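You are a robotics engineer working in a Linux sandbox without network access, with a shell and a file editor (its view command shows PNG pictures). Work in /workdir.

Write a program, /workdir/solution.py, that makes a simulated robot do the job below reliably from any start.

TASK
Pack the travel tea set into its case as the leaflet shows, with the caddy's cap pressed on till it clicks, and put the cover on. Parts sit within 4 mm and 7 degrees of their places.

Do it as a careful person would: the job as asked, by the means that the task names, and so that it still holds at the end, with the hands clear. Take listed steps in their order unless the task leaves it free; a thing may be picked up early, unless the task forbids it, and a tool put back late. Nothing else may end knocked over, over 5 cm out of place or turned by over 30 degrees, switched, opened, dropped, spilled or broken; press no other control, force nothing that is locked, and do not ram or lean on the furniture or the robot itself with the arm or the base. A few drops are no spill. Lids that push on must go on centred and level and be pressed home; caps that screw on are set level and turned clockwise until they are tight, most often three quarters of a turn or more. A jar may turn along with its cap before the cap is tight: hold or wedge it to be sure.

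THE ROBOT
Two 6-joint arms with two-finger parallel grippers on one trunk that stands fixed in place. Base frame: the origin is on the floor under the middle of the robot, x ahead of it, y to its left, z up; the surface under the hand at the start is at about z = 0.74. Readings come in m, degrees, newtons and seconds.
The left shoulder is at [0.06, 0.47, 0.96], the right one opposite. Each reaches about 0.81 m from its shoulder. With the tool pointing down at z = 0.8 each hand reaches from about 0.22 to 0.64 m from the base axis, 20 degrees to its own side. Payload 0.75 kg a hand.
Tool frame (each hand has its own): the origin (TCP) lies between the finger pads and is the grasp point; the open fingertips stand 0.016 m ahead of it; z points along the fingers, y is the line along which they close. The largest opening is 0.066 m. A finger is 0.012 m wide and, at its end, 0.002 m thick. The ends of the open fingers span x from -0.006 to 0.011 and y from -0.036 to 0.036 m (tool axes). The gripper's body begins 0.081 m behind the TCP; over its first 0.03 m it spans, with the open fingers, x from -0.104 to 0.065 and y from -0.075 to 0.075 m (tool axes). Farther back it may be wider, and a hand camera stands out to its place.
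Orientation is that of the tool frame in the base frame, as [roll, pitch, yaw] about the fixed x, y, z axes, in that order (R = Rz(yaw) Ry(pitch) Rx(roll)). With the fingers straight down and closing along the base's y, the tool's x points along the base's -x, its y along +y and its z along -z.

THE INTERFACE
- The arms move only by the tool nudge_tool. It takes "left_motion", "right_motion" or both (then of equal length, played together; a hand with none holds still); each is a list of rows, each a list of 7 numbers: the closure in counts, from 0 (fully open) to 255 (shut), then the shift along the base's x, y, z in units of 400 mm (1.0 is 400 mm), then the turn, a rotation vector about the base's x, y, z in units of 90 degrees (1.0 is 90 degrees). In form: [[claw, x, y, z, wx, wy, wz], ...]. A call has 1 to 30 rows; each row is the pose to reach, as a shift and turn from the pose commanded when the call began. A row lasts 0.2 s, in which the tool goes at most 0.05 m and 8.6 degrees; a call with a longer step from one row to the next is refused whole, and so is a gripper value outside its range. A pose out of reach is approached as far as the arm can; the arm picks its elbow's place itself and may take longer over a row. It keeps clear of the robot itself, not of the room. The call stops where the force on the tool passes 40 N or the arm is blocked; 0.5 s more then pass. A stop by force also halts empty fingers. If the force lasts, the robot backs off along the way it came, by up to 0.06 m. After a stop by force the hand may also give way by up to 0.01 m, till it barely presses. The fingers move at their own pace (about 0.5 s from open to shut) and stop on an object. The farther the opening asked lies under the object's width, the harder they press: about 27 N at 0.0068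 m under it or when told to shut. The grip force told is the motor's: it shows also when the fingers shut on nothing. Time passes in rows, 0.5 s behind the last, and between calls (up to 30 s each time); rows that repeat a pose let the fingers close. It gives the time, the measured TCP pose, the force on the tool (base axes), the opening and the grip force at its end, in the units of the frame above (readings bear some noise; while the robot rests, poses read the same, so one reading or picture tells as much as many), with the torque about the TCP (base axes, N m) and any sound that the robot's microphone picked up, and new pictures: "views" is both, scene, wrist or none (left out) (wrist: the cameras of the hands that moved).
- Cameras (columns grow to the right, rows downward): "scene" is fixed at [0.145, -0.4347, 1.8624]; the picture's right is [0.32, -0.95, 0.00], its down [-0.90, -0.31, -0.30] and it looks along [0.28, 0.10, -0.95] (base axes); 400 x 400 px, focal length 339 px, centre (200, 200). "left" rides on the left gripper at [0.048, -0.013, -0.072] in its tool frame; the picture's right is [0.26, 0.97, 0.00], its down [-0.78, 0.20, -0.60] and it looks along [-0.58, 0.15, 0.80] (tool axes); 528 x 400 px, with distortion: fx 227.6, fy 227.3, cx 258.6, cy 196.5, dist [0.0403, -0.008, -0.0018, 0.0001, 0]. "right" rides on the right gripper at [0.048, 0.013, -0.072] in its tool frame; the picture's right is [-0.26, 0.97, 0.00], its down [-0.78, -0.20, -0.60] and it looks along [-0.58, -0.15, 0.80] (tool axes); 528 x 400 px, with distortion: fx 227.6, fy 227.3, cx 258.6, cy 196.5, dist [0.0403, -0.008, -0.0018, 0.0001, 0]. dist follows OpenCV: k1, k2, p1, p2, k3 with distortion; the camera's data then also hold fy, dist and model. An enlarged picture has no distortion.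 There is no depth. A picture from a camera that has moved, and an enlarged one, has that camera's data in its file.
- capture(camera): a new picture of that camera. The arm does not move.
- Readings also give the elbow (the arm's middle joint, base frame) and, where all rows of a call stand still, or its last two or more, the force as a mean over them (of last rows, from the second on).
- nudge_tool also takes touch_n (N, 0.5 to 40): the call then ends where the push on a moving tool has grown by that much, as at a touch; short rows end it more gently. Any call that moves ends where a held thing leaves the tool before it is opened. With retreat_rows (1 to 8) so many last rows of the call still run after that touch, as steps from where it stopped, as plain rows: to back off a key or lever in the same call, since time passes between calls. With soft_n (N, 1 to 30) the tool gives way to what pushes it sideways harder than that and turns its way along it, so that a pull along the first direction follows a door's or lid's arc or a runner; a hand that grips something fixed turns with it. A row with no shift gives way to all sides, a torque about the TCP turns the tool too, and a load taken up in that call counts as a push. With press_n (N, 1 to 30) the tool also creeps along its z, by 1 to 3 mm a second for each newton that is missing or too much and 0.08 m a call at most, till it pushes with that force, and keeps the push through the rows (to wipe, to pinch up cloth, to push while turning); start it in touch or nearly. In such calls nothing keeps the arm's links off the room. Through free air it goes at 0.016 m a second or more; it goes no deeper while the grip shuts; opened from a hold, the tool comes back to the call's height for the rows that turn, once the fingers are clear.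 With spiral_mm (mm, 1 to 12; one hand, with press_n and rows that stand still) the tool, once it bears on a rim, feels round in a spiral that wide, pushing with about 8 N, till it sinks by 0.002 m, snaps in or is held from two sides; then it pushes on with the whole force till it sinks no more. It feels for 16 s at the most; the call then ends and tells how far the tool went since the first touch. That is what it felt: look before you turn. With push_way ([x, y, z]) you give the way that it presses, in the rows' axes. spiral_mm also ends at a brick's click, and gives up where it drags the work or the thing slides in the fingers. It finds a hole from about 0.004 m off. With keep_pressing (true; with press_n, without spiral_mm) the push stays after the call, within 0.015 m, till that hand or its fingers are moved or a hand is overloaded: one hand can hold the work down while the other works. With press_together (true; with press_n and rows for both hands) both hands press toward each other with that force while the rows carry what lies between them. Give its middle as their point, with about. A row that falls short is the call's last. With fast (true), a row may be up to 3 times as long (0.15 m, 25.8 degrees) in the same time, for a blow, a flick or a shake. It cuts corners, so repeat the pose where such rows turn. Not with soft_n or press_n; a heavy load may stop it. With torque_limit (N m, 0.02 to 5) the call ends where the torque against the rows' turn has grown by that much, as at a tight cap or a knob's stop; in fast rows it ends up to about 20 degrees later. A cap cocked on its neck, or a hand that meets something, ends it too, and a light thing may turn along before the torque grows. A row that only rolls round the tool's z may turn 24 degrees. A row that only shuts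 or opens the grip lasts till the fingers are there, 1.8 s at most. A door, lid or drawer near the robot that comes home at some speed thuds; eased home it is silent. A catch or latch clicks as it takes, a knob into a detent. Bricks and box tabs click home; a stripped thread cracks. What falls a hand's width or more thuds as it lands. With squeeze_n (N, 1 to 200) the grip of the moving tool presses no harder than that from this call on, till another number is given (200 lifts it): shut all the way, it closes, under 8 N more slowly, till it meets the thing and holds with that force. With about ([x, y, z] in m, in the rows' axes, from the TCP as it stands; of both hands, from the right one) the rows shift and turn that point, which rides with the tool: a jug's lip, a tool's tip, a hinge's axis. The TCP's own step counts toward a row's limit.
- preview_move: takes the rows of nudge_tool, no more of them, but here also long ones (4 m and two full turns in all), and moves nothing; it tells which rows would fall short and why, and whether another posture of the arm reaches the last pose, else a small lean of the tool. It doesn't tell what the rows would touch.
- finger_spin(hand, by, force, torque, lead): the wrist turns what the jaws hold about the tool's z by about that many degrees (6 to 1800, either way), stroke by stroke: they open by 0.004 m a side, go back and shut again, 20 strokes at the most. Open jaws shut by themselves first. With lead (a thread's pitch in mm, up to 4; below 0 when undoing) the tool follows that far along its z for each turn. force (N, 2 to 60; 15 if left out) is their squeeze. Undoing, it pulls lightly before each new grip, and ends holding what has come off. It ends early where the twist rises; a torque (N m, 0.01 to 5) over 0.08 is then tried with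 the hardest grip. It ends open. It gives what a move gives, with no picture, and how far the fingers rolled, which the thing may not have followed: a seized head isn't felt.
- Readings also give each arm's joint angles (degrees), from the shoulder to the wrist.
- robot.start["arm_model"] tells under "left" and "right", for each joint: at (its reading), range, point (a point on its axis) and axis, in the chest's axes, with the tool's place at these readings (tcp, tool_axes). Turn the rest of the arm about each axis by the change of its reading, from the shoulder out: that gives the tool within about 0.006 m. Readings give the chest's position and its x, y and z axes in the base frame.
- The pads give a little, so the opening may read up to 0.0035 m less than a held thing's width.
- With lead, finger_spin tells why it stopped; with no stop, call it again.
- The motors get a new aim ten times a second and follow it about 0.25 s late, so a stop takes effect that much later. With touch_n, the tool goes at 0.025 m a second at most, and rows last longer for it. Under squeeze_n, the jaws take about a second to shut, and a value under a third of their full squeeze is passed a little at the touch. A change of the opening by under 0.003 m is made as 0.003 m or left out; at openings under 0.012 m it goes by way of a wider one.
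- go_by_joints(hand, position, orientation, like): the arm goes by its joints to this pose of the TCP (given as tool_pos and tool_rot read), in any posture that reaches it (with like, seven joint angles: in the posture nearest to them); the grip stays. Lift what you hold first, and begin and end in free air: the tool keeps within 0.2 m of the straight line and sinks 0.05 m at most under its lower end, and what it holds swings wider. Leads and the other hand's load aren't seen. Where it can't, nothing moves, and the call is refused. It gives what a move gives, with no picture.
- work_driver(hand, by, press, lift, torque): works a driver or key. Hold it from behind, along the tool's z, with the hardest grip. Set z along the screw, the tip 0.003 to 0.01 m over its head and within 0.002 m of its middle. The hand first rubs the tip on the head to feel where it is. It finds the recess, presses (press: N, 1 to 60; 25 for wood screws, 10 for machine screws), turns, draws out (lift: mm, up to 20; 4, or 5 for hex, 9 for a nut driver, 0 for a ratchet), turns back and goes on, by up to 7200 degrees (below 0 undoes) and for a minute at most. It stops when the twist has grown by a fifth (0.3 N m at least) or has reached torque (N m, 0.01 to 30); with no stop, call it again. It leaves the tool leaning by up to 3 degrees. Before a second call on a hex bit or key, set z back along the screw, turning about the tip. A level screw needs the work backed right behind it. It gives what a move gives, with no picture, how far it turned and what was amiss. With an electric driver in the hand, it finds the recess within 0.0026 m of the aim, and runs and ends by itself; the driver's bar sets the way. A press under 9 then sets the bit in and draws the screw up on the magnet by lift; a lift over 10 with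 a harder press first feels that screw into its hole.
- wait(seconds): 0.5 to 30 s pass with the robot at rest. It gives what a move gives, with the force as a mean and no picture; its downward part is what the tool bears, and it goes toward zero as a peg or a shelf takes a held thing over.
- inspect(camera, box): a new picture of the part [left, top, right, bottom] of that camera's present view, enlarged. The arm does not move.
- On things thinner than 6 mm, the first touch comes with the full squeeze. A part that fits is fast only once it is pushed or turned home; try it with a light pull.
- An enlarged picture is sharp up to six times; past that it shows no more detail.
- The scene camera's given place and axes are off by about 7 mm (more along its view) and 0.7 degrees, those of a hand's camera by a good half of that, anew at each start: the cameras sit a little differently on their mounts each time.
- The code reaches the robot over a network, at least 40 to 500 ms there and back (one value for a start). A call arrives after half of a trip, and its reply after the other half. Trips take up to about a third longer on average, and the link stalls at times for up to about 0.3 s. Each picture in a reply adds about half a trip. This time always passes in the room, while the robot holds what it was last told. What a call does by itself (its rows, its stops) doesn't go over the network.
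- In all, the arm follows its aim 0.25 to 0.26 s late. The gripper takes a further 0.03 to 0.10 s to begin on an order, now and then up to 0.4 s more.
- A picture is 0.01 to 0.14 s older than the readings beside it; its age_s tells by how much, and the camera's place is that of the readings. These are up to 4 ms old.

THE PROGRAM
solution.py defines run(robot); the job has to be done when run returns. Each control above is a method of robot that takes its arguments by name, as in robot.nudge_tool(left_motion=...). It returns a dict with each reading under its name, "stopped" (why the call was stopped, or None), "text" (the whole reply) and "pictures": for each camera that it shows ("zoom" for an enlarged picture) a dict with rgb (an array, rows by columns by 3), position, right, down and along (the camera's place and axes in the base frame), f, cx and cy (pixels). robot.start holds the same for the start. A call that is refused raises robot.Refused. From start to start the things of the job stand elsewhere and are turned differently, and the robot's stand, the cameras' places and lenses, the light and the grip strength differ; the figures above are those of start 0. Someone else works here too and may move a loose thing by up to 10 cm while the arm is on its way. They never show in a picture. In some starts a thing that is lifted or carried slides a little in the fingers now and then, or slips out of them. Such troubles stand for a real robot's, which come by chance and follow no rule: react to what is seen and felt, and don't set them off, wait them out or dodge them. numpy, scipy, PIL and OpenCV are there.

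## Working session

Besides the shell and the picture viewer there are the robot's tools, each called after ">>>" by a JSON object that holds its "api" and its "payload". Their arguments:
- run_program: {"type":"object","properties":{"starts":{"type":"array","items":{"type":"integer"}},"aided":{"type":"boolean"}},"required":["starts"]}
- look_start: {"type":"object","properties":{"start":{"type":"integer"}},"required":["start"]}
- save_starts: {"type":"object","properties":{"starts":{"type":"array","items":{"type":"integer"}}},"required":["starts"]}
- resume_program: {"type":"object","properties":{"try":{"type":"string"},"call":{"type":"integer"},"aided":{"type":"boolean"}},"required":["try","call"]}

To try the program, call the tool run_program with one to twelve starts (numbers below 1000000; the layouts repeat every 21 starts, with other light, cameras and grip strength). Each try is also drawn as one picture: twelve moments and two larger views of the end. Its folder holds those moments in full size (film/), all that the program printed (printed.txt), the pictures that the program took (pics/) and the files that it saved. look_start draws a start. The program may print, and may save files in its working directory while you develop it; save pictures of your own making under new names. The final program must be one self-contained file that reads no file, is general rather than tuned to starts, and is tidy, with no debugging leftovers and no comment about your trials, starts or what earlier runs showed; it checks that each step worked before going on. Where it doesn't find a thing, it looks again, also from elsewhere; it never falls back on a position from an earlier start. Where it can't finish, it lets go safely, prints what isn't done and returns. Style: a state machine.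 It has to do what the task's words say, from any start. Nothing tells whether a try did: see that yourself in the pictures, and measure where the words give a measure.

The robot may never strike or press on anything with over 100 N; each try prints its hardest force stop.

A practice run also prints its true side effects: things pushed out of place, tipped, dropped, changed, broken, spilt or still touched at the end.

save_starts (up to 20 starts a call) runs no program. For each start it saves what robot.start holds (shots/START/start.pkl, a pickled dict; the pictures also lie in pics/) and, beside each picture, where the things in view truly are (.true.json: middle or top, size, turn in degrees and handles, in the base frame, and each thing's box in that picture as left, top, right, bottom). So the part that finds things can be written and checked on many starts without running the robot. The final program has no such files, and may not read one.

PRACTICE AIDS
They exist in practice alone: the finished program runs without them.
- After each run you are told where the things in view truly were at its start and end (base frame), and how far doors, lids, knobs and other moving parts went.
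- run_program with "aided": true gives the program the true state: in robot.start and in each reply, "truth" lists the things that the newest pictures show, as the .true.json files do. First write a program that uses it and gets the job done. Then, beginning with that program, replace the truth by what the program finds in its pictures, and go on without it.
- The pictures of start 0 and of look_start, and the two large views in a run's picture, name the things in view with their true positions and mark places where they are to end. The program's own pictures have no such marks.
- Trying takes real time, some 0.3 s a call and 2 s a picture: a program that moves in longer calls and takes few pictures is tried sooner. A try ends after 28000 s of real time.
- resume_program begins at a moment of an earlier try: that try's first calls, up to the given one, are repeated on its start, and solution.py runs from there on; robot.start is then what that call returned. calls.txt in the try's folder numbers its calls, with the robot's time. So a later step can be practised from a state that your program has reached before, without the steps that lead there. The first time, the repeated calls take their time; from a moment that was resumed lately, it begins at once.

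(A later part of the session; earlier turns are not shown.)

View /workdir/out/end0.png

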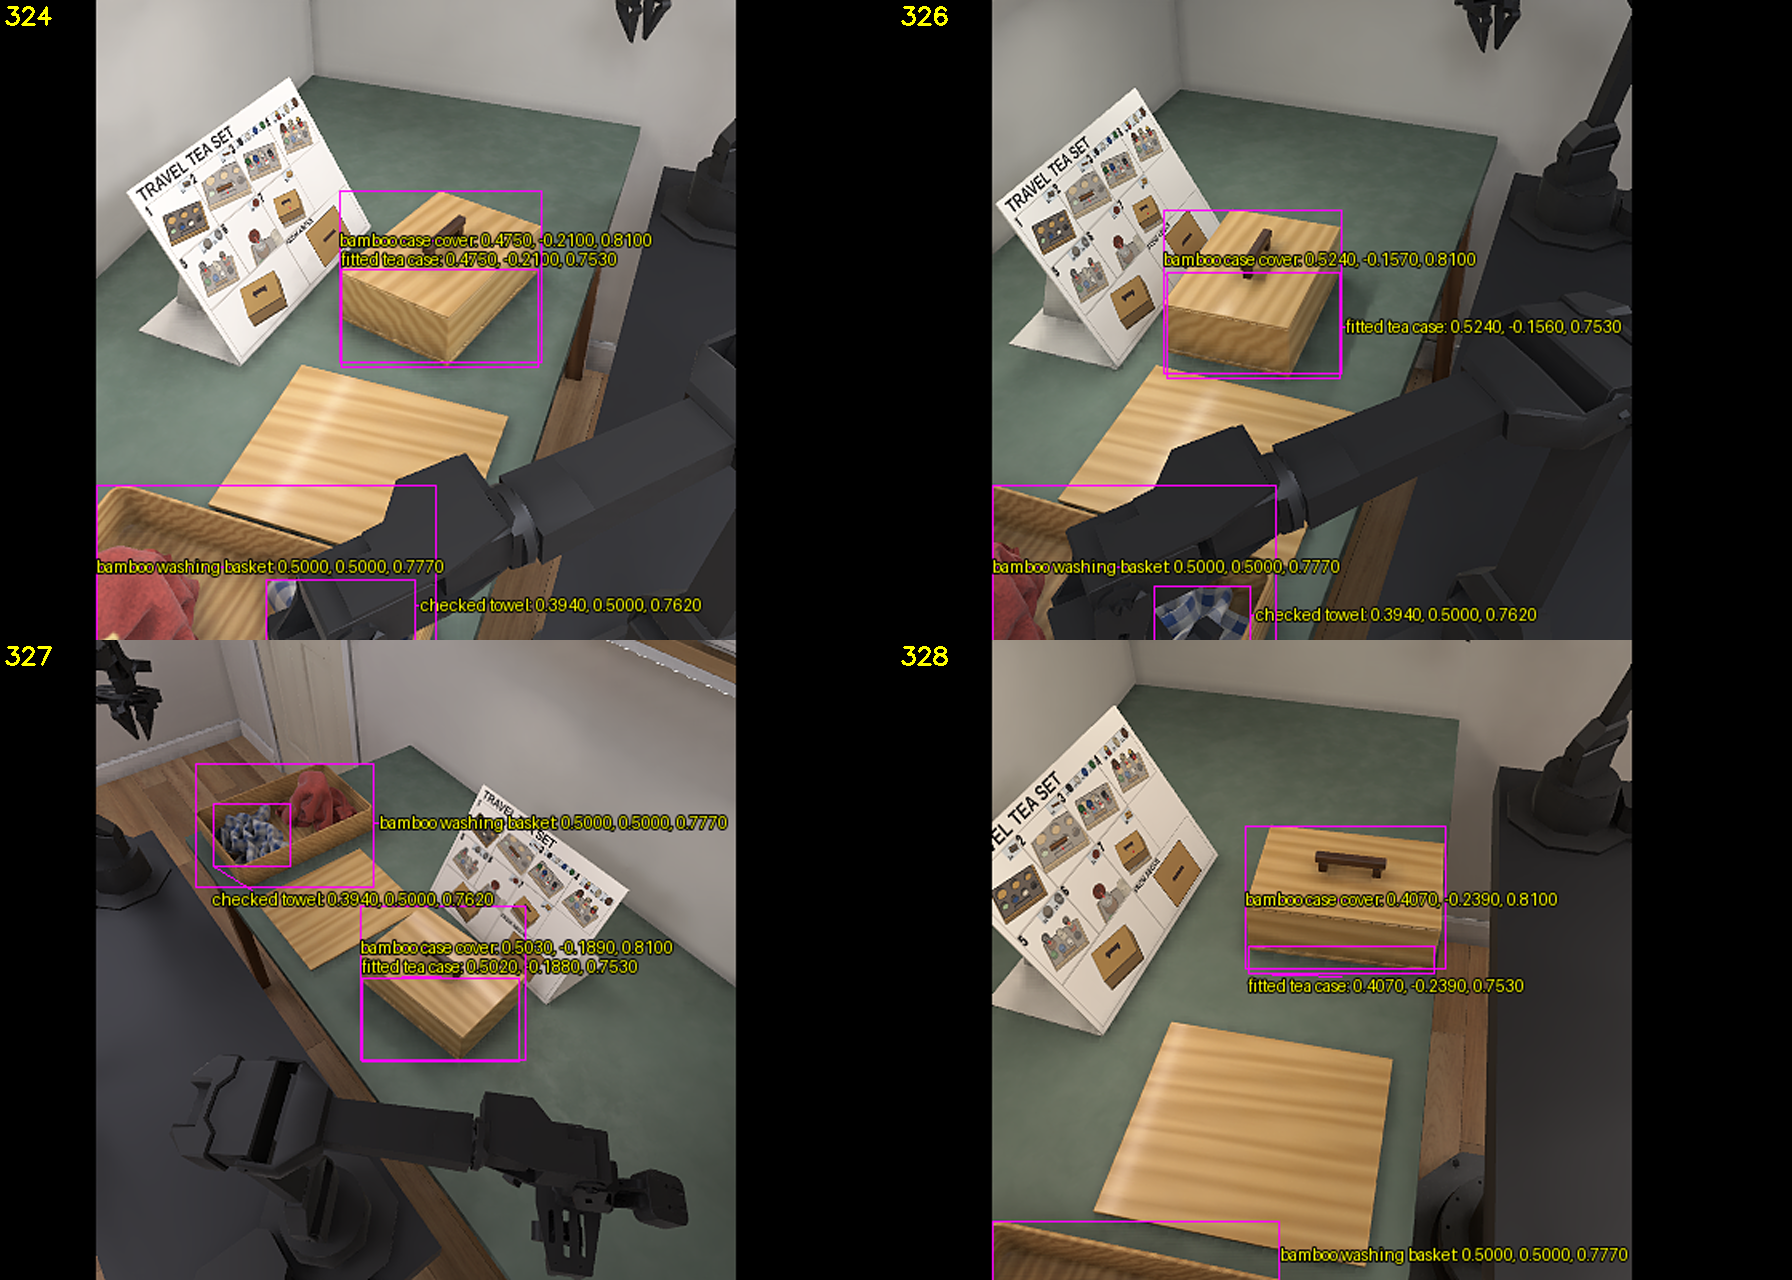

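View /workdir/out/end1.png

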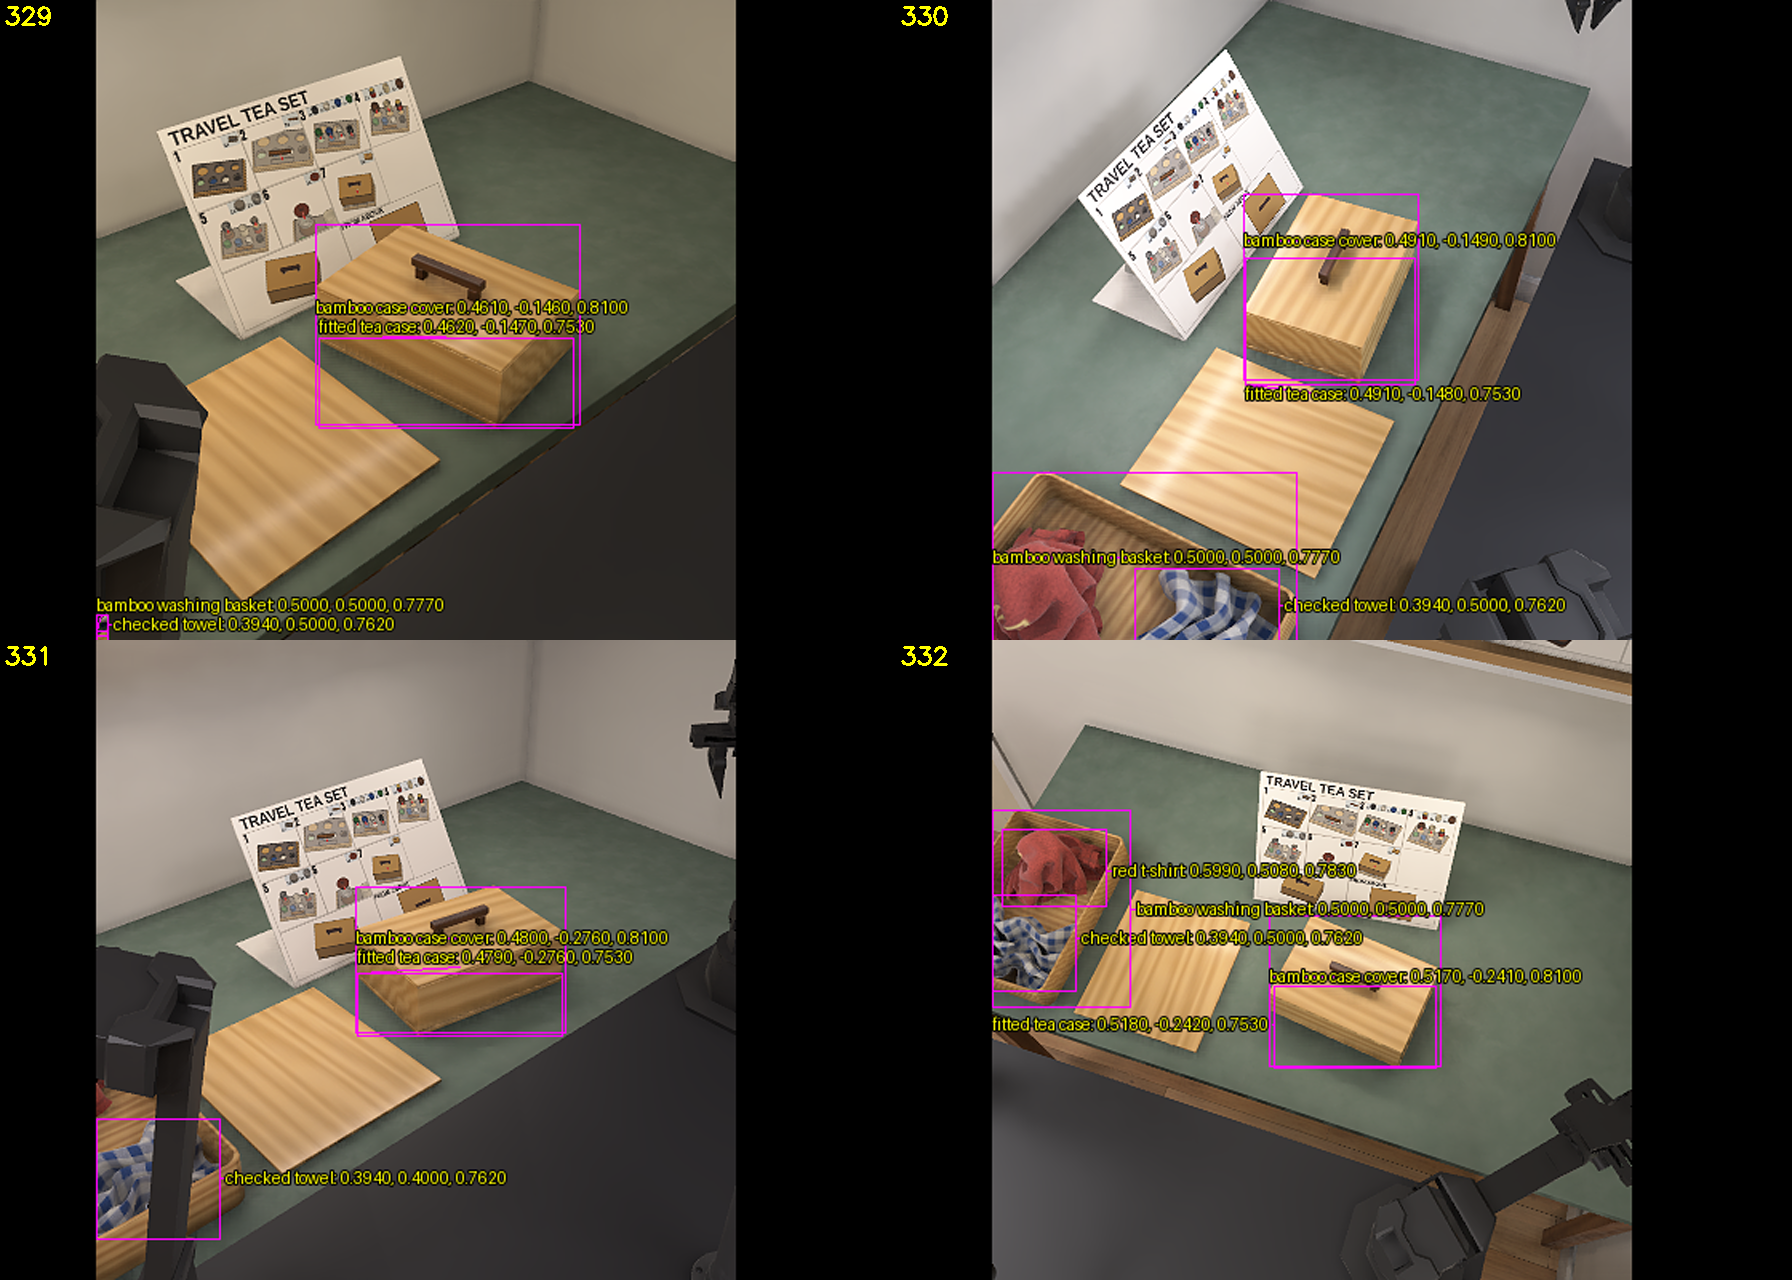

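>>> {"api": "run_program", "payload": {"starts": [333,334,335,336,337,338,339,340,341,342,343,344]}}

```text
start 333: the program ran to its end; ended at 1054 s after 595 calls; force stops 0; side effects: none; picture: runs/034_start333/film.png
truly, at the start (base frame, m): fitted tea case middle [0.49, -0.145, 0.753], turned -90.0 degrees; clay brewing pot middle [0.58, 0.17, 0.771], turned -90.0 degrees; sharing pitcher middle [0.635, 0.265, 0.775], turned -158.0 degrees; sealed travel caddy middle [0.672, 0.162, 0.771], turned 58.0 degrees; tasting cup middle [0.324, -0.004, 0.757], turned 51.0 degrees; tasting cup middle [0.42, 0.262, 0.765], turned -90.0 degrees; tasting cup middle [0.387, 0.076, 0.765], turned 16.0 degrees; tasting cup middle [0.397, 0.174, 0.765], turned 107.0 degrees; steel infuser middle [0.492, 0.092, 0.766], turned 120.0 degrees; clay pot lid middle [0.497, 0.245, 0.761], turned 28.0 degrees; bamboo tea scoop middle [0.303, 0.199, 0.755], turned 42.0 degrees; bamboo case cover middle [0.456, -0.489, 0.8], turned -47.0 degrees; travel caddy cap middle [0.5, 0.17, 0.756], turned -90.0 degrees; tea ware board middle [0.46, 0.17, 0.744], turned -90.0 degrees; checked towel middle [0.394, 0.5, 0.762], its own corners [[0.302, 0.599, 0.771], [0.302, 0.393, 0.774], [0.489, 0.406, 0.746], [0.5, 0.617, 0.746]], 36% lying open; bamboo washing basket middle [0.5, 0.5, 0.777], turned -90.0 degrees
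truly, at the end (base frame, m): fitted tea case middle [0.49, -0.145, 0.753], turned -90.0 degrees; clay brewing pot middle [0.537, -0.057, 0.773], turned -34.0 degrees; sharing pitcher middle [0.537, -0.149, 0.78], turned 158.0 degrees; sealed travel caddy middle [0.538, -0.236, 0.781], turned -12.0 degrees; tasting cup middle [0.466, -0.042, 0.767], turned 37.0 degrees; tasting cup middle [0.466, -0.11, 0.767], turned -137.0 degrees; tasting cup middle [0.465, -0.179, 0.767], turned -8.0 degrees; tasting cup middle [0.467, -0.246, 0.767], turned 59.0 degrees; steel infuser middle [0.536, -0.056, 0.788], turned 118.0 degrees; clay pot lid middle [0.536, -0.055, 0.813], turned -24.0 degrees; bamboo tea scoop middle [0.417, -0.145, 0.768], turned -90.0 degrees; bamboo case cover middle [0.489, -0.144, 0.81], turned 90.0 degrees; travel caddy cap middle [0.538, -0.236, 0.81], turned -131.0 degrees; checked towel middle [0.394, 0.5, 0.762], its own corners [[0.302, 0.599, 0.771], [0.302, 0.393, 0.774], [0.489, 0.406, 0.746], [0.5, 0.617, 0.746]], 36% lying open; bamboo washing basket middle [0.5, 0.5, 0.777], turned -90.0 degrees
The pitcher has slid in the fingers.
The lid has slid in the fingers.
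The set is packed and covered.

start 334: the program ran to its end; ended at 1210 s after 656 calls; force stops 0; side effects: none; picture: runs/034_start334/film.png
truly, at the start (base frame, m): fitted tea case middle [0.473, -0.209, 0.753], turned -85.0 degrees; clay brewing pot middle [0.67, 0.236, 0.763], turned 29.0 degrees; sharing pitcher middle [0.583, 0.3, 0.778], turned 4.0 degrees; sealed travel caddy middle [0.675, 0.13, 0.771], turned 142.0 degrees; tasting cup middle [0.386, 0.091, 0.765], turned -125.0 degrees; tasting cup middle [0.42, 0.262, 0.765], turned -90.0 degrees; tasting cup middle [0.328, 0.01, 0.757], turned 71.0 degrees; tasting cup middle [0.427, 0.181, 0.765], turned 57.0 degrees; steel infuser middle [0.5, 0.078, 0.766], turned -90.0 degrees; clay pot lid middle [0.5, 0.262, 0.761], turned -90.0 degrees; bamboo tea scoop middle [0.289, 0.191, 0.752], turned -103.0 degrees; bamboo case cover middle [0.527, -0.551, 0.8], turned 16.0 degrees; travel caddy cap middle [0.506, 0.152, 0.756], turned 131.0 degrees; tea ware board middle [0.46, 0.17, 0.744], turned -90.0 degrees; checked towel middle [0.394, 0.5, 0.762], its own corners [[0.302, 0.599, 0.771], [0.302, 0.393, 0.774], [0.489, 0.406, 0.746], [0.5, 0.617, 0.746]], 36% lying open; bamboo washing basket middle [0.5, 0.5, 0.777], turned -90.0 degrees
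truly, at the end (base frame, m): fitted tea case middle [0.473, -0.209, 0.753], turned -85.0 degrees; clay brewing pot middle [0.511, -0.117, 0.773], turned -11.0 degrees; sharing pitcher middle [0.521, -0.21, 0.78], turned -25.0 degrees; sealed travel caddy middle [0.529, -0.296, 0.781], turned 139.0 degrees; tasting cup middle [0.44, -0.11, 0.767], turned -142.0 degrees; tasting cup middle [0.446, -0.178, 0.767], turned -136.0 degrees; tasting cup middle [0.452, -0.246, 0.767], turned 39.0 degrees; tasting cup middle [0.458, -0.313, 0.767], turned 10.0 degrees; steel infuser middle [0.509, -0.117, 0.788], turned -123.0 degrees; clay pot lid middle [0.508, -0.118, 0.813], turned -119.0 degrees; bamboo tea scoop middle [0.401, -0.217, 0.768], turned 96.0 degrees; bamboo case cover middle [0.473, -0.209, 0.81], turned 96.0 degrees; travel caddy cap middle [0.529, -0.296, 0.81], turned 104.0 degrees; checked towel middle [0.394, 0.5, 0.762], its own corners [[0.302, 0.599, 0.771], [0.302, 0.393, 0.774], [0.489, 0.406, 0.746], [0.5, 0.617, 0.746]], 36% lying open; bamboo washing basket middle [0.5, 0.5, 0.777], turned -90.0 degrees
The pitcher has slid in the fingers.
The set is packed and covered.

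start 335: the program ran to its end; ended at 1296 s after 735 calls; force stops 0; side effects: none; picture: runs/034_start335/film.png
truly, at the start (base frame, m): fitted tea case middle [0.499, -0.145, 0.753], turned -91.0 degrees; clay brewing pot middle [0.576, 0.074, 0.771], turned -100.0 degrees; sharing pitcher middle [0.591, 0.279, 0.778], turned -20.0 degrees; sealed travel caddy middle [0.677, 0.197, 0.771], turned -111.0 degrees; tasting cup middle [0.42, 0.078, 0.765], turned -90.0 degrees; tasting cup middle [0.42, 0.262, 0.765], turned -90.0 degrees; tasting cup middle [0.298, 0.015, 0.761], turned -68.0 degrees; tasting cup middle [0.42, 0.17, 0.765], turned -90.0 degrees; steel infuser middle [0.579, 0.191, 0.766], turned -144.0 degrees; clay pot lid middle [0.5, 0.262, 0.761], turned -90.0 degrees; bamboo tea scoop middle [0.317, 0.202, 0.755], turned 38.0 degrees; bamboo case cover middle [0.483, -0.548, 0.8], turned -139.0 degrees; travel caddy cap middle [0.5, 0.17, 0.756], turned -90.0 degrees; tea ware board middle [0.46, 0.17, 0.744], turned -90.0 degrees; travel tea set leaflet middle [0.738, -0.143, 0.873], turned -90.0 degrees
truly, at the end (base frame, m): fitted tea case middle [0.499, -0.145, 0.753], turned -91.0 degrees; clay brewing pot middle [0.547, -0.058, 0.773], turned -127.0 degrees; sharing pitcher middle [0.546, -0.149, 0.78], turned -47.0 degrees; sealed travel caddy middle [0.546, -0.237, 0.781], turned -176.0 degrees; tasting cup middle [0.477, -0.043, 0.767], turned -109.0 degrees; tasting cup middle [0.476, -0.109, 0.767], turned -143.0 degrees; tasting cup middle [0.475, -0.177, 0.767], turned -122.0 degrees; tasting cup middle [0.474, -0.245, 0.767], turned -128.0 degrees; steel infuser middle [0.548, -0.056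, 0.788], turned 130.0 degrees; clay pot lid middle [0.549, -0.056, 0.813], turned -152.0 degrees; bamboo tea scoop middle [0.428, -0.143, 0.768], turned -91.0 degrees; bamboo case cover middle [0.5, -0.144, 0.81], turned 89.0 degrees; travel caddy cap middle [0.546, -0.237, 0.81], turned 169.0 degrees; checked towel middle [0.394, 0.5, 0.762], its own corners [[0.302, 0.599, 0.771], [0.302, 0.393, 0.774], [0.489, 0.406, 0.746], [0.5, 0.617, 0.746]], 36% lying open; bamboo washing basket middle [0.5, 0.5, 0.777], turned -90.0 degrees
The white cup has slid in the fingers.
The cover has slid in the fingers.
The cover has slid in the fingers.
The cover has slid in the fingers.
The set is packed and covered.

start 336: the program ran to its end; ended at 2403 s after 1152 calls; force stops 0; side effects: none; picture: runs/034_start336/film.png
truly, at the start (base frame, m): fitted tea case middle [0.482, -0.362, 0.753], turned -105.0 degrees; clay brewing pot middle [0.676, 0.064, 0.763], turned 24.0 degrees; sharing pitcher middle [0.581, 0.1, 0.778], turned -126.0 degrees; sealed travel caddy middle [0.598, -0.131, 0.779], turned 46.0 degrees; tasting cup middle [0.433, -0.103, 0.765], turned 92.0 degrees; tasting cup middle [0.42, 0.062, 0.765], turned -90.0 degrees; tasting cup middle [0.313, -0.139, 0.765], turned -67.0 degrees; tasting cup middle [0.42, -0.03, 0.765], turned -90.0 degrees; steel infuser middle [0.5, -0.122, 0.766], turned -90.0 degrees; clay pot lid middle [0.5, 0.062, 0.761], turned -90.0 degrees; bamboo tea scoop middle [0.323, 0.012, 0.755], turned -25.0 degrees; bamboo case cover middle [0.473, -0.697, 0.8], turned 178.0 degrees; travel caddy cap middle [0.497, -0.012, 0.756], turned -4.0 degrees; travel tea set leaflet middle [0.767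, -0.347, 0.873], turned -89.0 degrees; checked towel middle [0.394, 0.3, 0.762], its own corners [[0.302, 0.399, 0.771], [0.302, 0.193, 0.774], [0.489, 0.206, 0.746], [0.5, 0.417, 0.746]], 36% lying open; bamboo washing basket middle [0.5, 0.3, 0.777], turned -90.0 degrees
truly, at the end (base frame, m): fitted tea case middle [0.483, -0.362, 0.753], turned -105.0 degrees; clay brewing pot middle [0.55, -0.288, 0.773], turned 16.0 degrees; sharing pitcher middle [0.527, -0.377, 0.78], turned -170.0 degrees; sealed travel caddy middle [0.506, -0.463, 0.781], turned -9.0 degrees; tasting cup middle [0.485, -0.257, 0.767], turned 92.0 degrees; tasting cup middle [0.468, -0.322, 0.767], turned -102.0 degrees; tasting cup middle [0.451, -0.388, 0.767], turned -114.0 degrees; tasting cup middle [0.433, -0.454, 0.767], turned -121.0 degrees; steel infuser middle [0.5, -0.122, 0.766], turned -90.0 degrees; clay pot lid middle [0.5, 0.062, 0.761], turned -90.0 degrees; bamboo tea scoop middle [0.412, -0.344, 0.768], turned 76.0 degrees; bamboo case cover middle [0.473, -0.697, 0.8], turned 178.0 degrees; travel caddy cap middle [0.328, 0.003, 0.756], turned -160.0 degrees
The scoop has slid in the fingers.
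Held up: stopped in row 8 (right hand): the held thing left the tool; the commanded pose is now the measured one
The cap has slipped out of the fingers.
Held up: stopped in row 6 (right hand): the held thing left the tool; the commanded pose is now the measured one
The cap has slipped out of the fingers.
Held up: stopped in row 11 (right hand): the held thing left the tool; the commanded pose is now the measured one
The cap has slipped out of the fingers.
Held up: stopped in row 6 (right hand): the held thing left the tool; the commanded pose is now the measured one
The cap has slipped out of the fingers.
Not done: cap, infuser, lid, cover

start 337: the program ran to its end; ended at 1112 s after 574 calls; force stops 0; side effects: none; picture: runs/034_start337/film.png
truly, at the start (base frame, m): fitted tea case middle [0.495, -0.158, 0.753], turned -91.0 degrees; clay brewing pot middle [0.678, 0.139, 0.763], turned 75.0 degrees; sharing pitcher middle [0.58, 0.262, 0.778], turned -90.0 degrees; sealed travel caddy middle [0.675, 0.254, 0.771], turned 175.0 degrees; tasting cup middle [0.348, 0.188, 0.765], turned 116.0 degrees; tasting cup middle [0.42, 0.262, 0.765], turned -90.0 degrees; tasting cup middle [0.343, 0.006, 0.76], turned -150.0 degrees; tasting cup middle [0.499, 0.198, 0.765], turned -89.0 degrees; steel infuser middle [0.5, 0.078, 0.766], turned -90.0 degrees; clay pot lid middle [0.5, 0.262, 0.761], turned -90.0 degrees; bamboo tea scoop middle [0.314, 0.113, 0.755], turned 13.0 degrees; bamboo case cover middle [0.44, -0.528, 0.8], turned -120.0 degrees; travel caddy cap middle [0.564, 0.177, 0.756], turned 79.0 degrees; tea ware board middle [0.46, 0.17, 0.744], turned -90.0 degrees; checked towel middle [0.394, 0.5, 0.762], its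 own corners [[0.302, 0.599, 0.771], [0.302, 0.393, 0.774], [0.489, 0.406, 0.746], [0.5, 0.617, 0.746]], 36% lying open; bamboo washing basket middle [0.5, 0.5, 0.777], turned -90.0 degrees
truly, at the end (base frame, m): fitted tea case middle [0.494, -0.158, 0.753], turned -91.0 degrees; clay brewing pot middle [0.544, -0.07, 0.773], turned 37.0 degrees; sharing pitcher middle [0.541, -0.162, 0.78], turned -151.0 degrees; sealed travel caddy middle [0.541, -0.25, 0.781], turned 128.0 degrees; tasting cup middle [0.473, -0.056, 0.767], turned 157.0 degrees; tasting cup middle [0.471, -0.123, 0.767], turned -143.0 degrees; tasting cup middle [0.471, -0.192, 0.767], turned 88.0 degrees; tasting cup middle [0.468, -0.258, 0.767], turned -160.0 degrees; steel infuser middle [0.544, -0.069, 0.788], turned -108.0 degrees; clay pot lid middle [0.544, -0.069, 0.813], turned -159.0 degrees; bamboo tea scoop middle [0.421, -0.157, 0.768], turned 90.0 degrees; bamboo case cover middle [0.495, -0.157, 0.81], turned -91.0 degrees; travel caddy cap middle [0.541, -0.25, 0.81], turned -32.0 degrees; checked towel middle [0.394, 0.5, 0.762], its own corners [[0.302, 0.599, 0.771], [0.302, 0.393, 0.774], [0.489, 0.406, 0.746], [0.5, 0.617, 0.746]], 36% lying open; bamboo washing basket middle [0.5, 0.5, 0.777], turned -90.0 degrees
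The set is packed and covered.

start 338: the program ran to its end; ended at 925 s after 509 calls; force stops 0; side effects: none; picture: runs/034_start338/film.png
truly, at the start (base frame, m): fitted tea case middle [0.48, -0.354, 0.753], turned -86.0 degrees; clay brewing pot middle [0.58, -0.03, 0.771], turned -90.0 degrees; sharing pitcher middle [0.652, -0.014, 0.77], turned -96.0 degrees; sealed travel caddy middle [0.58, -0.122, 0.779], turned -90.0 degrees; tasting cup middle [0.292, -0.198, 0.757], turned -115.0 degrees; tasting cup middle [0.404, 0.052, 0.765], turned 140.0 degrees; tasting cup middle [0.34, -0.122, 0.765], turned -90.0 degrees; tasting cup middle [0.42, -0.03, 0.765], turned -90.0 degrees; steel infuser middle [0.585, 0.069, 0.766], turned -144.0 degrees; clay pot lid middle [0.5, 0.062, 0.761], turned -90.0 degrees; bamboo tea scoop middle [0.34, 0.02, 0.755], turned -90.0 degrees; bamboo case cover middle [0.451, -0.704, 0.8], turned -54.0 degrees; travel caddy cap middle [0.5, -0.03, 0.756], turned -90.0 degrees; checked towel middle [0.394, 0.3, 0.762], its own corners [[0.302, 0.399, 0.771], [0.302, 0.193, 0.774], [0.489, 0.206, 0.746], [0.5, 0.417, 0.746]], 36% lying open; travel tea set leaflet middle [0.796, -0.347, 0.873], turned -75.0 degrees; bamboo washing basket middle [0.5, 0.3, 0.777], turned -90.0 degrees
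truly, at the end (base frame, m): fitted tea case middle [0.48, -0.354, 0.753], turned -86.0 degrees; clay brewing pot middle [0.521, -0.262, 0.773], turned -55.0 degrees; sharing pitcher middle [0.527, -0.357, 0.78], turned 150.0 degrees; sealed travel caddy middle [0.534, -0.442, 0.781], turned -126.0 degrees; tasting cup middle [0.45, -0.253, 0.767], turned -142.0 degrees; tasting cup middle [0.454, -0.32, 0.767], turned 134.0 degrees; tasting cup middle [0.46, -0.389, 0.767], turned -136.0 degrees; steel infuser middle [0.523, -0.262, 0.788], turned -152.0 degrees; clay pot lid middle [0.522, -0.261, 0.813], turned -98.0 degrees; bamboo case cover middle [0.481, -0.353, 0.81], turned 94.0 degrees; travel caddy cap middle [0.534, -0.442, 0.81], turned -138.0 degrees
The scoop has slid in the fingers.
The pot has slid in the fingers.
Held up: out of reach
The pot has slid in the fingers.
The pot has slid in the fingers.
Held up: out of reach
The pot has slid in the fingers.
The pot has slid in the fingers.
Held up: out of reach
The pot has slid in the fingers.
The pitcher has slid in the fingers.
The set is packed and covered.

start 339: the program ran to its end; ended at 1182 s after 622 calls; force stops 0; side effects: none; picture: runs/034_start339/film.png
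truly, at the start (base frame, m): fitted tea case middle [0.567, -0.213, 0.753], turned -89.0 degrees; clay brewing pot middle [0.64, 0.062, 0.771], turned -141.0 degrees; sharing pitcher middle [0.63, 0.212, 0.778], turned -90.0 degrees; sealed travel caddy middle [0.724, 0.216, 0.771], turned -85.0 degrees; tasting cup middle [0.47, 0.028, 0.765], turned -90.0 degrees; tasting cup middle [0.47, 0.212, 0.765], turned -90.0 degrees; tasting cup middle [0.388, -0.034, 0.761], turned -163.0 degrees; tasting cup middle [0.48, 0.11, 0.765], turned -72.0 degrees; steel infuser middle [0.55, 0.028, 0.766], turned -90.0 degrees; clay pot lid middle [0.55, 0.212, 0.761], turned -90.0 degrees; bamboo tea scoop middle [0.412, 0.133, 0.755], turned -91.0 degrees; bamboo case cover middle [0.492, -0.561, 0.8], turned 129.0 degrees; travel caddy cap middle [0.55, 0.12, 0.756], turned -90.0 degrees; tea ware board middle [0.51, 0.12, 0.744], turned -90.0 degrees; checked towel middle [0.444, 0.45, 0.762], its own corners [[0.352, 0.549, 0.771], [0.352, 0.343, 0.774], [0.539, 0.356, 0.746], [0.55, 0.567, 0.746]], 36% lying open
truly, at the end (base frame, m): fitted tea case middle [0.567, -0.213, 0.753], turned -89.0 degrees; clay brewing pot middle [0.612, -0.123, 0.773], turned 121.0 degrees; sharing pitcher middle [0.614, -0.216, 0.78], turned -160.0 degrees; sealed travel caddy middle [0.616, -0.303, 0.781], turned 135.0 degrees; tasting cup middle [0.541, -0.111, 0.767], turned -110.0 degrees; tasting cup middle [0.542, -0.179, 0.767], turned -139.0 degrees; tasting cup middle [0.543, -0.247, 0.767], turned 93.0 degrees; steel infuser middle [0.611, -0.124, 0.788], turned -92.0 degrees; clay pot lid middle [0.611, -0.124, 0.813], turned -151.0 degrees; bamboo tea scoop middle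 [0.495, -0.214, 0.768], turned -89.0 degrees; bamboo case cover middle [0.566, -0.214, 0.81], turned -89.0 degrees; travel caddy cap middle [0.616, -0.303, 0.81], turned -167.0 degrees; checked towel middle [0.444, 0.45, 0.762], its own corners [[0.352, 0.549, 0.771], [0.352, 0.343, 0.774], [0.539, 0.356, 0.746], [0.55, 0.567, 0.746]], 36% lying open
The set is packed and covered.

start 340: the program ran to its end; ended at 1326 s after 686 calls; force stops 0; side effects: none; picture: runs/034_start340/film.png
truly, at the start (base frame, m): fitted tea case middle [0.508, -0.169, 0.753], turned -88.0 degrees; clay brewing pot middle [0.595, 0.181, 0.771], turned 164.0 degrees; sharing pitcher middle [0.58, 0.262, 0.778], turned -90.0 degrees; sealed travel caddy middle [0.676, 0.256, 0.771], turned -121.0 degrees; tasting cup middle [0.413, 0.091, 0.765], turned 30.0 degrees; tasting cup middle [0.42, 0.262, 0.765], turned -90.0 degrees; tasting cup middle [0.304, 0.042, 0.765], turned -174.0 degrees; tasting cup middle [0.42, 0.17, 0.765], turned -90.0 degrees; steel infuser middle [0.583, 0.083, 0.766], turned -166.0 degrees; clay pot lid middle [0.5, 0.262, 0.761], turned -90.0 degrees; bamboo tea scoop middle [0.347, 0.194, 0.755], turned -97.0 degrees; bamboo case cover middle [0.451, -0.509, 0.8], turned 42.0 degrees; travel caddy cap middle [0.5, 0.17, 0.756], turned -90.0 degrees; tea ware board middle [0.46, 0.17, 0.744], turned -90.0 degrees
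truly, at the end (base frame, m): fitted tea case middle [0.508, -0.169, 0.753], turned -88.0 degrees; clay brewing pot middle [0.553, -0.079, 0.773], turned 149.0 degrees; sharing pitcher middle [0.554, -0.172, 0.78], turned -142.0 degrees; sealed travel caddy middle [0.559, -0.259, 0.781], turned 170.0 degrees; tasting cup middle [0.481, -0.068, 0.767], turned 9.0 degrees; tasting cup middle [0.484, -0.136, 0.767], turned -128.0 degrees; tasting cup middle [0.486, -0.204, 0.767], turned 148.0 degrees; tasting cup middle [0.488, -0.271, 0.767], turned -126.0 degrees; steel infuser middle [0.553, -0.079, 0.788], turned 126.0 degrees; clay pot lid middle [0.553, -0.079, 0.813], turned -166.0 degrees; bamboo tea scoop middle [0.438, -0.173, 0.768], turned -88.0 degrees; bamboo case cover middle [0.507, -0.17, 0.81], turned 92.0 degrees; travel caddy cap middle [0.559, -0.259, 0.81], turned 179.0 degrees; checked towel middle [0.394, 0.5, 0.762], its own corners [[0.302, 0.599, 0.771], [0.302, 0.393, 0.774], [0.489, 0.406, 0.746], [0.5, 0.617, 0.746]], 36% lying open; bamboo washing basket middle [0.5, 0.5, 0.777], turned -90.0 degrees
The caddy has slid in the fingers.
The cover has slid in the fingers.
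The set is packed and covered.

start 341: the program ran to its end; ended at 1061 s after 605 calls; force stops 0; side effects: none; picture: runs/034_start341/film.png
truly, at the start (base frame, m): fitted tea case middle [0.465, -0.171, 0.753], turned 0.0 degrees; clay brewing pot middle [0.669, 0.265, 0.763], turned -90.0 degrees; sharing pitcher middle [0.666, 0.175, 0.77], turned -61.0 degrees; sealed travel caddy middle [0.58, 0.078, 0.779], turned -90.0 degrees; tasting cup middle [0.42, 0.078, 0.765], turned -90.0 degrees; tasting cup middle [0.42, 0.262, 0.765], turned -90.0 degrees; tasting cup middle [0.275, 0.101, 0.76], turned 110.0 degrees; tasting cup middle [0.463, 0.167, 0.765], turned 8.0 degrees; steel infuser middle [0.5, 0.078, 0.766], turned -90.0 degrees; clay pot lid middle [0.5, 0.262, 0.761], turned -90.0 degrees; bamboo tea scoop middle [0.36, 0.175, 0.755], turned 146.0 degrees; bamboo case cover middle [0.437, -0.543, 0.8], turned -52.0 degrees; travel caddy cap middle [0.569, 0.141, 0.756], turned -93.0 degrees; tea ware board middle [0.46, 0.17, 0.744], turned -90.0 degrees; checked towel middle [0.394, 0.5, 0.762], its own corners [[0.302, 0.599, 0.771], [0.302, 0.393, 0.774], [0.489, 0.406, 0.746], [0.5, 0.617, 0.746]], 36% lying open; bamboo washing basket middle [0.5, 0.5, 0.777], turned -90.0 degrees
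truly, at the end (base frame, m): fitted tea case middle [0.465, -0.171, 0.753], turned 0.0 degrees; clay brewing pot middle [0.378, -0.125, 0.773], turned -156.0 degrees; sharing pitcher middle [0.471, -0.124, 0.78], turned -95.0 degrees; sealed travel caddy middle [0.558, -0.124, 0.781], turned -126.0 degrees; tasting cup middle [0.364, -0.194, 0.767], turned -74.0 degrees; tasting cup middle [0.43, -0.195, 0.767], turned -142.0 degrees; tasting cup middle [0.499, -0.195, 0.767], turned 67.0 degrees; tasting cup middle [0.567, -0.195, 0.767], turned -64.0 degrees; steel infuser middle [0.377, -0.125, 0.788], turned -122.0 degrees; clay pot lid middle [0.377, -0.124, 0.813], turned -178.0 degrees; bamboo tea scoop middle [0.465, -0.244, 0.768], turned 180.0 degrees; bamboo case cover middle [0.466, -0.172, 0.81], turned 0.0 degrees; travel caddy cap middle [0.558, -0.124, 0.81], turned -128.0 degrees; checked towel middle [0.394, 0.5, 0.762], its own corners [[0.302, 0.599, 0.771], [0.302, 0.393, 0.774], [0.489, 0.406, 0.746], [0.5, 0.617, 0.746]], 36% lying open; bamboo washing basket middle [0.5, 0.5, 0.777], turned -90.0 degrees
Held up: stopped in row 5 (left hand): the held thing left the tool; the commanded pose is now the measured one
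The pot has slipped out of the fingers.
The cover has slid in the fingers.
The set is packed and covered.

start 342: the program ran to its end; ended at 1162 s after 585 calls; force stops 0; side effects: none; picture: runs/034_start342/film.png
truly, at the start (base frame, m): fitted tea case middle [0.505, -0.137, 0.753], turned -93.0 degrees; clay brewing pot middle [0.674, 0.12, 0.763], turned -159.0 degrees; sharing pitcher middle [0.61, 0.303, 0.778], turned -147.0 degrees; sealed travel caddy middle [0.673, 0.217, 0.771], turned -109.0 degrees; tasting cup middle [0.442, 0.071, 0.765], turned 151.0 degrees; tasting cup middle [0.42, 0.262, 0.765], turned -90.0 degrees; tasting cup middle [0.349, 0.126, 0.765], turned -79.0 degrees; tasting cup middle [0.42, 0.17, 0.765], turned -90.0 degrees; steel infuser middle [0.536, 0.069, 0.766], turned -122.0 degrees; clay pot lid middle [0.5, 0.262, 0.761], turned -90.0 degrees; bamboo tea scoop middle [0.309, 0.243, 0.755], turned 54.0 degrees; bamboo case cover middle [0.443, -0.489, 0.8], turned -16.0 degrees; travel caddy cap middle [0.488, 0.183, 0.756], turned -67.0 degrees; tea ware board middle [0.46, 0.17, 0.744], turned -90.0 degrees; checked towel middle [0.394, 0.5, 0.762], its own corners [[0.302, 0.599, 0.771], [0.302, 0.393, 0.774], [0.489, 0.406, 0.746], [0.5, 0.617, 0.746]], 36% lying open
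truly, at the end (base frame, m): fitted tea case middle [0.505, -0.137, 0.753], turned -93.0 degrees; clay brewing pot middle [0.557, -0.052, 0.773], turned 160.0 degrees; sharing pitcher middle [0.551, -0.143, 0.78], turned -158.0 degrees; sealed travel caddy middle [0.548, -0.231, 0.781], turned 179.0 degrees; tasting cup middle [0.487, -0.033, 0.767], turned 136.0 degrees; tasting cup middle [0.483, -0.101, 0.767], turned -143.0 degrees; tasting cup middle [0.48, -0.169, 0.767], turned -126.0 degrees; tasting cup middle [0.476, -0.238, 0.767], turned -145.0 degrees; steel infuser middle [0.556, -0.051, 0.788], turned -156.0 degrees; clay pot lid middle [0.556, -0.05, 0.813], turned -158.0 degrees; bamboo tea scoop middle [0.432, -0.133, 0.768], turned 87.0 degrees; bamboo case cover middle [0.506, -0.136, 0.81], turned 87.0 degrees; travel caddy cap middle [0.548, -0.231, 0.81], turned -120.0 degrees; checked towel middle [0.394, 0.5, 0.762], its own corners [[0.302, 0.599, 0.771], [0.302, 0.393, 0.774], [0.489, 0.406, 0.746], [0.5, 0.617, 0.746]], 36% lying open; bamboo washing basket middle [0.5, 0.5, 0.777], turned -90.0 degrees
The set is packed and covered.

start 343: the program ran to its end; ended at 1257 s after 585 calls; force stops 0; side effects: none; picture: runs/034_start343/film.png
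truly, at the start (base frame, m): fitted tea case middle [0.475, -0.103, 0.753], turned 171.0 degrees; clay brewing pot middle [0.58, 0.27, 0.771], turned -90.0 degrees; sharing pitcher middle [0.679, 0.386, 0.77], turned -147.0 degrees; sealed travel caddy middle [0.58, 0.178, 0.779], turned -90.0 degrees; tasting cup middle [0.501, 0.146, 0.765], turned 47.0 degrees; tasting cup middle [0.42, 0.362, 0.765], turned -90.0 degrees; tasting cup middle [0.582, 0.11, 0.757], turned -107.0 degrees; tasting cup middle [0.392, 0.294, 0.765], turned 103.0 degrees; steel infuser middle [0.671, 0.292, 0.758], turned -163.0 degrees; clay pot lid middle [0.494, 0.337, 0.761], turned 145.0 degrees; bamboo tea scoop middle [0.34, 0.32, 0.755], turned -90.0 degrees; bamboo case cover middle [0.475, -0.451, 0.8], turned -117.0 degrees; travel caddy cap middle [0.508, 0.227, 0.756], turned -98.0 degrees; tea ware board middle [0.46, 0.27, 0.744], turned -90.0 degrees; checked towel middle [0.394, 0.6, 0.762], its own corners [[0.302, 0.699, 0.771], [0.302, 0.493, 0.774], [0.489, 0.506, 0.746], [0.5, 0.717, 0.746]], 36% lying open
truly, at the end (base frame, m): fitted tea case middle [0.475, -0.103, 0.753], turned 171.0 degrees; clay brewing pot middle [0.555, -0.163, 0.773], turned -152.0 degrees; sharing pitcher middle [0.463, -0.149, 0.78], turned 97.0 degrees; tasting cup middle [0.58, -0.095, 0.767], turned -33.0 degrees; tasting cup middle [0.513, -0.084, 0.767], turned -155.0 degrees; tasting cup middle [0.445, -0.074, 0.767], turned -85.0 degrees; tasting cup middle [0.378, -0.064, 0.767], turned 95.0 degrees; steel infuser middle [0.554, -0.163, 0.788], turned 123.0 degrees; clay pot lid middle [0.554, -0.162, 0.813], turned 81.0 degrees; bamboo tea scoop middle [0.487, -0.033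, 0.768], turned 171.0 degrees; bamboo case cover middle [0.474, -0.104, 0.81], turned 171.0 degrees; checked towel middle [0.394, 0.6, 0.762], its own corners [[0.302, 0.699, 0.771], [0.302, 0.493, 0.774], [0.489, 0.506, 0.746], [0.5, 0.717, 0.746]], 36% lying open; bamboo washing basket middle [0.5, 0.6, 0.777], turned -90.0 degrees; red t-shirt middle [0.599, 0.607, 0.783], its own corners (two of the hem, then the upper outer ends) [[0.518, 0.619, 0.747], [0.607, 0.634, 0.746], [0.618, 0.507, 0.746], [0.545, 0.683, 0.747]], the middle of its top edge [0.687, 0.547, 0.747], 16% lying open
The set is packed and covered.

start 344: the program ran to its end; ended at 1342 s after 786 calls; force stops 0; side effects: none; picture: runs/034_start344/film.png
truly, at the start (base frame, m): fitted tea case middle [0.504, -0.164, 0.753], turned -90.0 degrees; clay brewing pot middle [0.58, 0.17, 0.771], turned -90.0 degrees; sharing pitcher middle [0.676, 0.252, 0.77], turned 112.0 degrees; sealed travel caddy middle [0.664, 0.147, 0.771], turned -158.0 degrees; tasting cup middle [0.472, 0.076, 0.765], turned -153.0 degrees; tasting cup middle [0.42, 0.262, 0.765], turned -90.0 degrees; tasting cup middle [0.316, 0.102, 0.765], turned -65.0 degrees; tasting cup middle [0.4, 0.193, 0.765], turned -91.0 degrees; steel infuser middle [0.55, 0.078, 0.766], turned -20.0 degrees; clay pot lid middle [0.533, 0.266, 0.761], turned -39.0 degrees; bamboo tea scoop middle [0.34, 0.22, 0.755], turned -90.0 degrees; bamboo case cover middle [0.537, -0.52, 0.8], turned -160.0 degrees; travel caddy cap middle [0.464, 0.157, 0.756], turned 94.0 degrees; tea ware board middle [0.46, 0.17, 0.744], turned -90.0 degrees; checked towel middle [0.394, 0.5, 0.762], its own corners [[0.302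, 0.599, 0.771], [0.302, 0.393, 0.774], [0.489, 0.406, 0.746], [0.5, 0.617, 0.746]], 36% lying open; bamboo washing basket middle [0.5, 0.5, 0.777], turned -90.0 degrees
truly, at the end (base frame, m): fitted tea case middle [0.505, -0.163, 0.753], turned -90.0 degrees; clay brewing pot middle [0.553, -0.075, 0.773], turned -128.0 degrees; sharing pitcher middle [0.552, -0.169, 0.78], turned 52.0 degrees; sealed travel caddy middle [0.552, -0.255, 0.781], turned 144.0 degrees; tasting cup middle [0.481, -0.062, 0.767], turned -154.0 degrees; tasting cup middle [0.481, -0.129, 0.767], turned -128.0 degrees; tasting cup middle [0.481, -0.197, 0.767], turned -98.0 degrees; tasting cup middle [0.481, -0.264, 0.767], turned -126.0 degrees; steel infuser middle [0.554, -0.074, 0.788], turned -73.0 degrees; clay pot lid middle [0.554, -0.074, 0.813], turned -97.0 degrees; bamboo tea scoop middle [0.434, -0.163, 0.768], turned -90.0 degrees; bamboo case cover middle [0.505, -0.163, 0.81], turned -90.0 degrees; travel caddy cap middle [0.552, -0.255, 0.81], turned 15.0 degrees; bamboo washing basket middle [0.5, 0.5, 0.777], turned -90.0 degrees
The scoop has slid in the fingers.
The black cup has slid in the fingers.
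The lid has slid in the fingers.
The lid has slid in the fingers.
The set is packed and covered.
```

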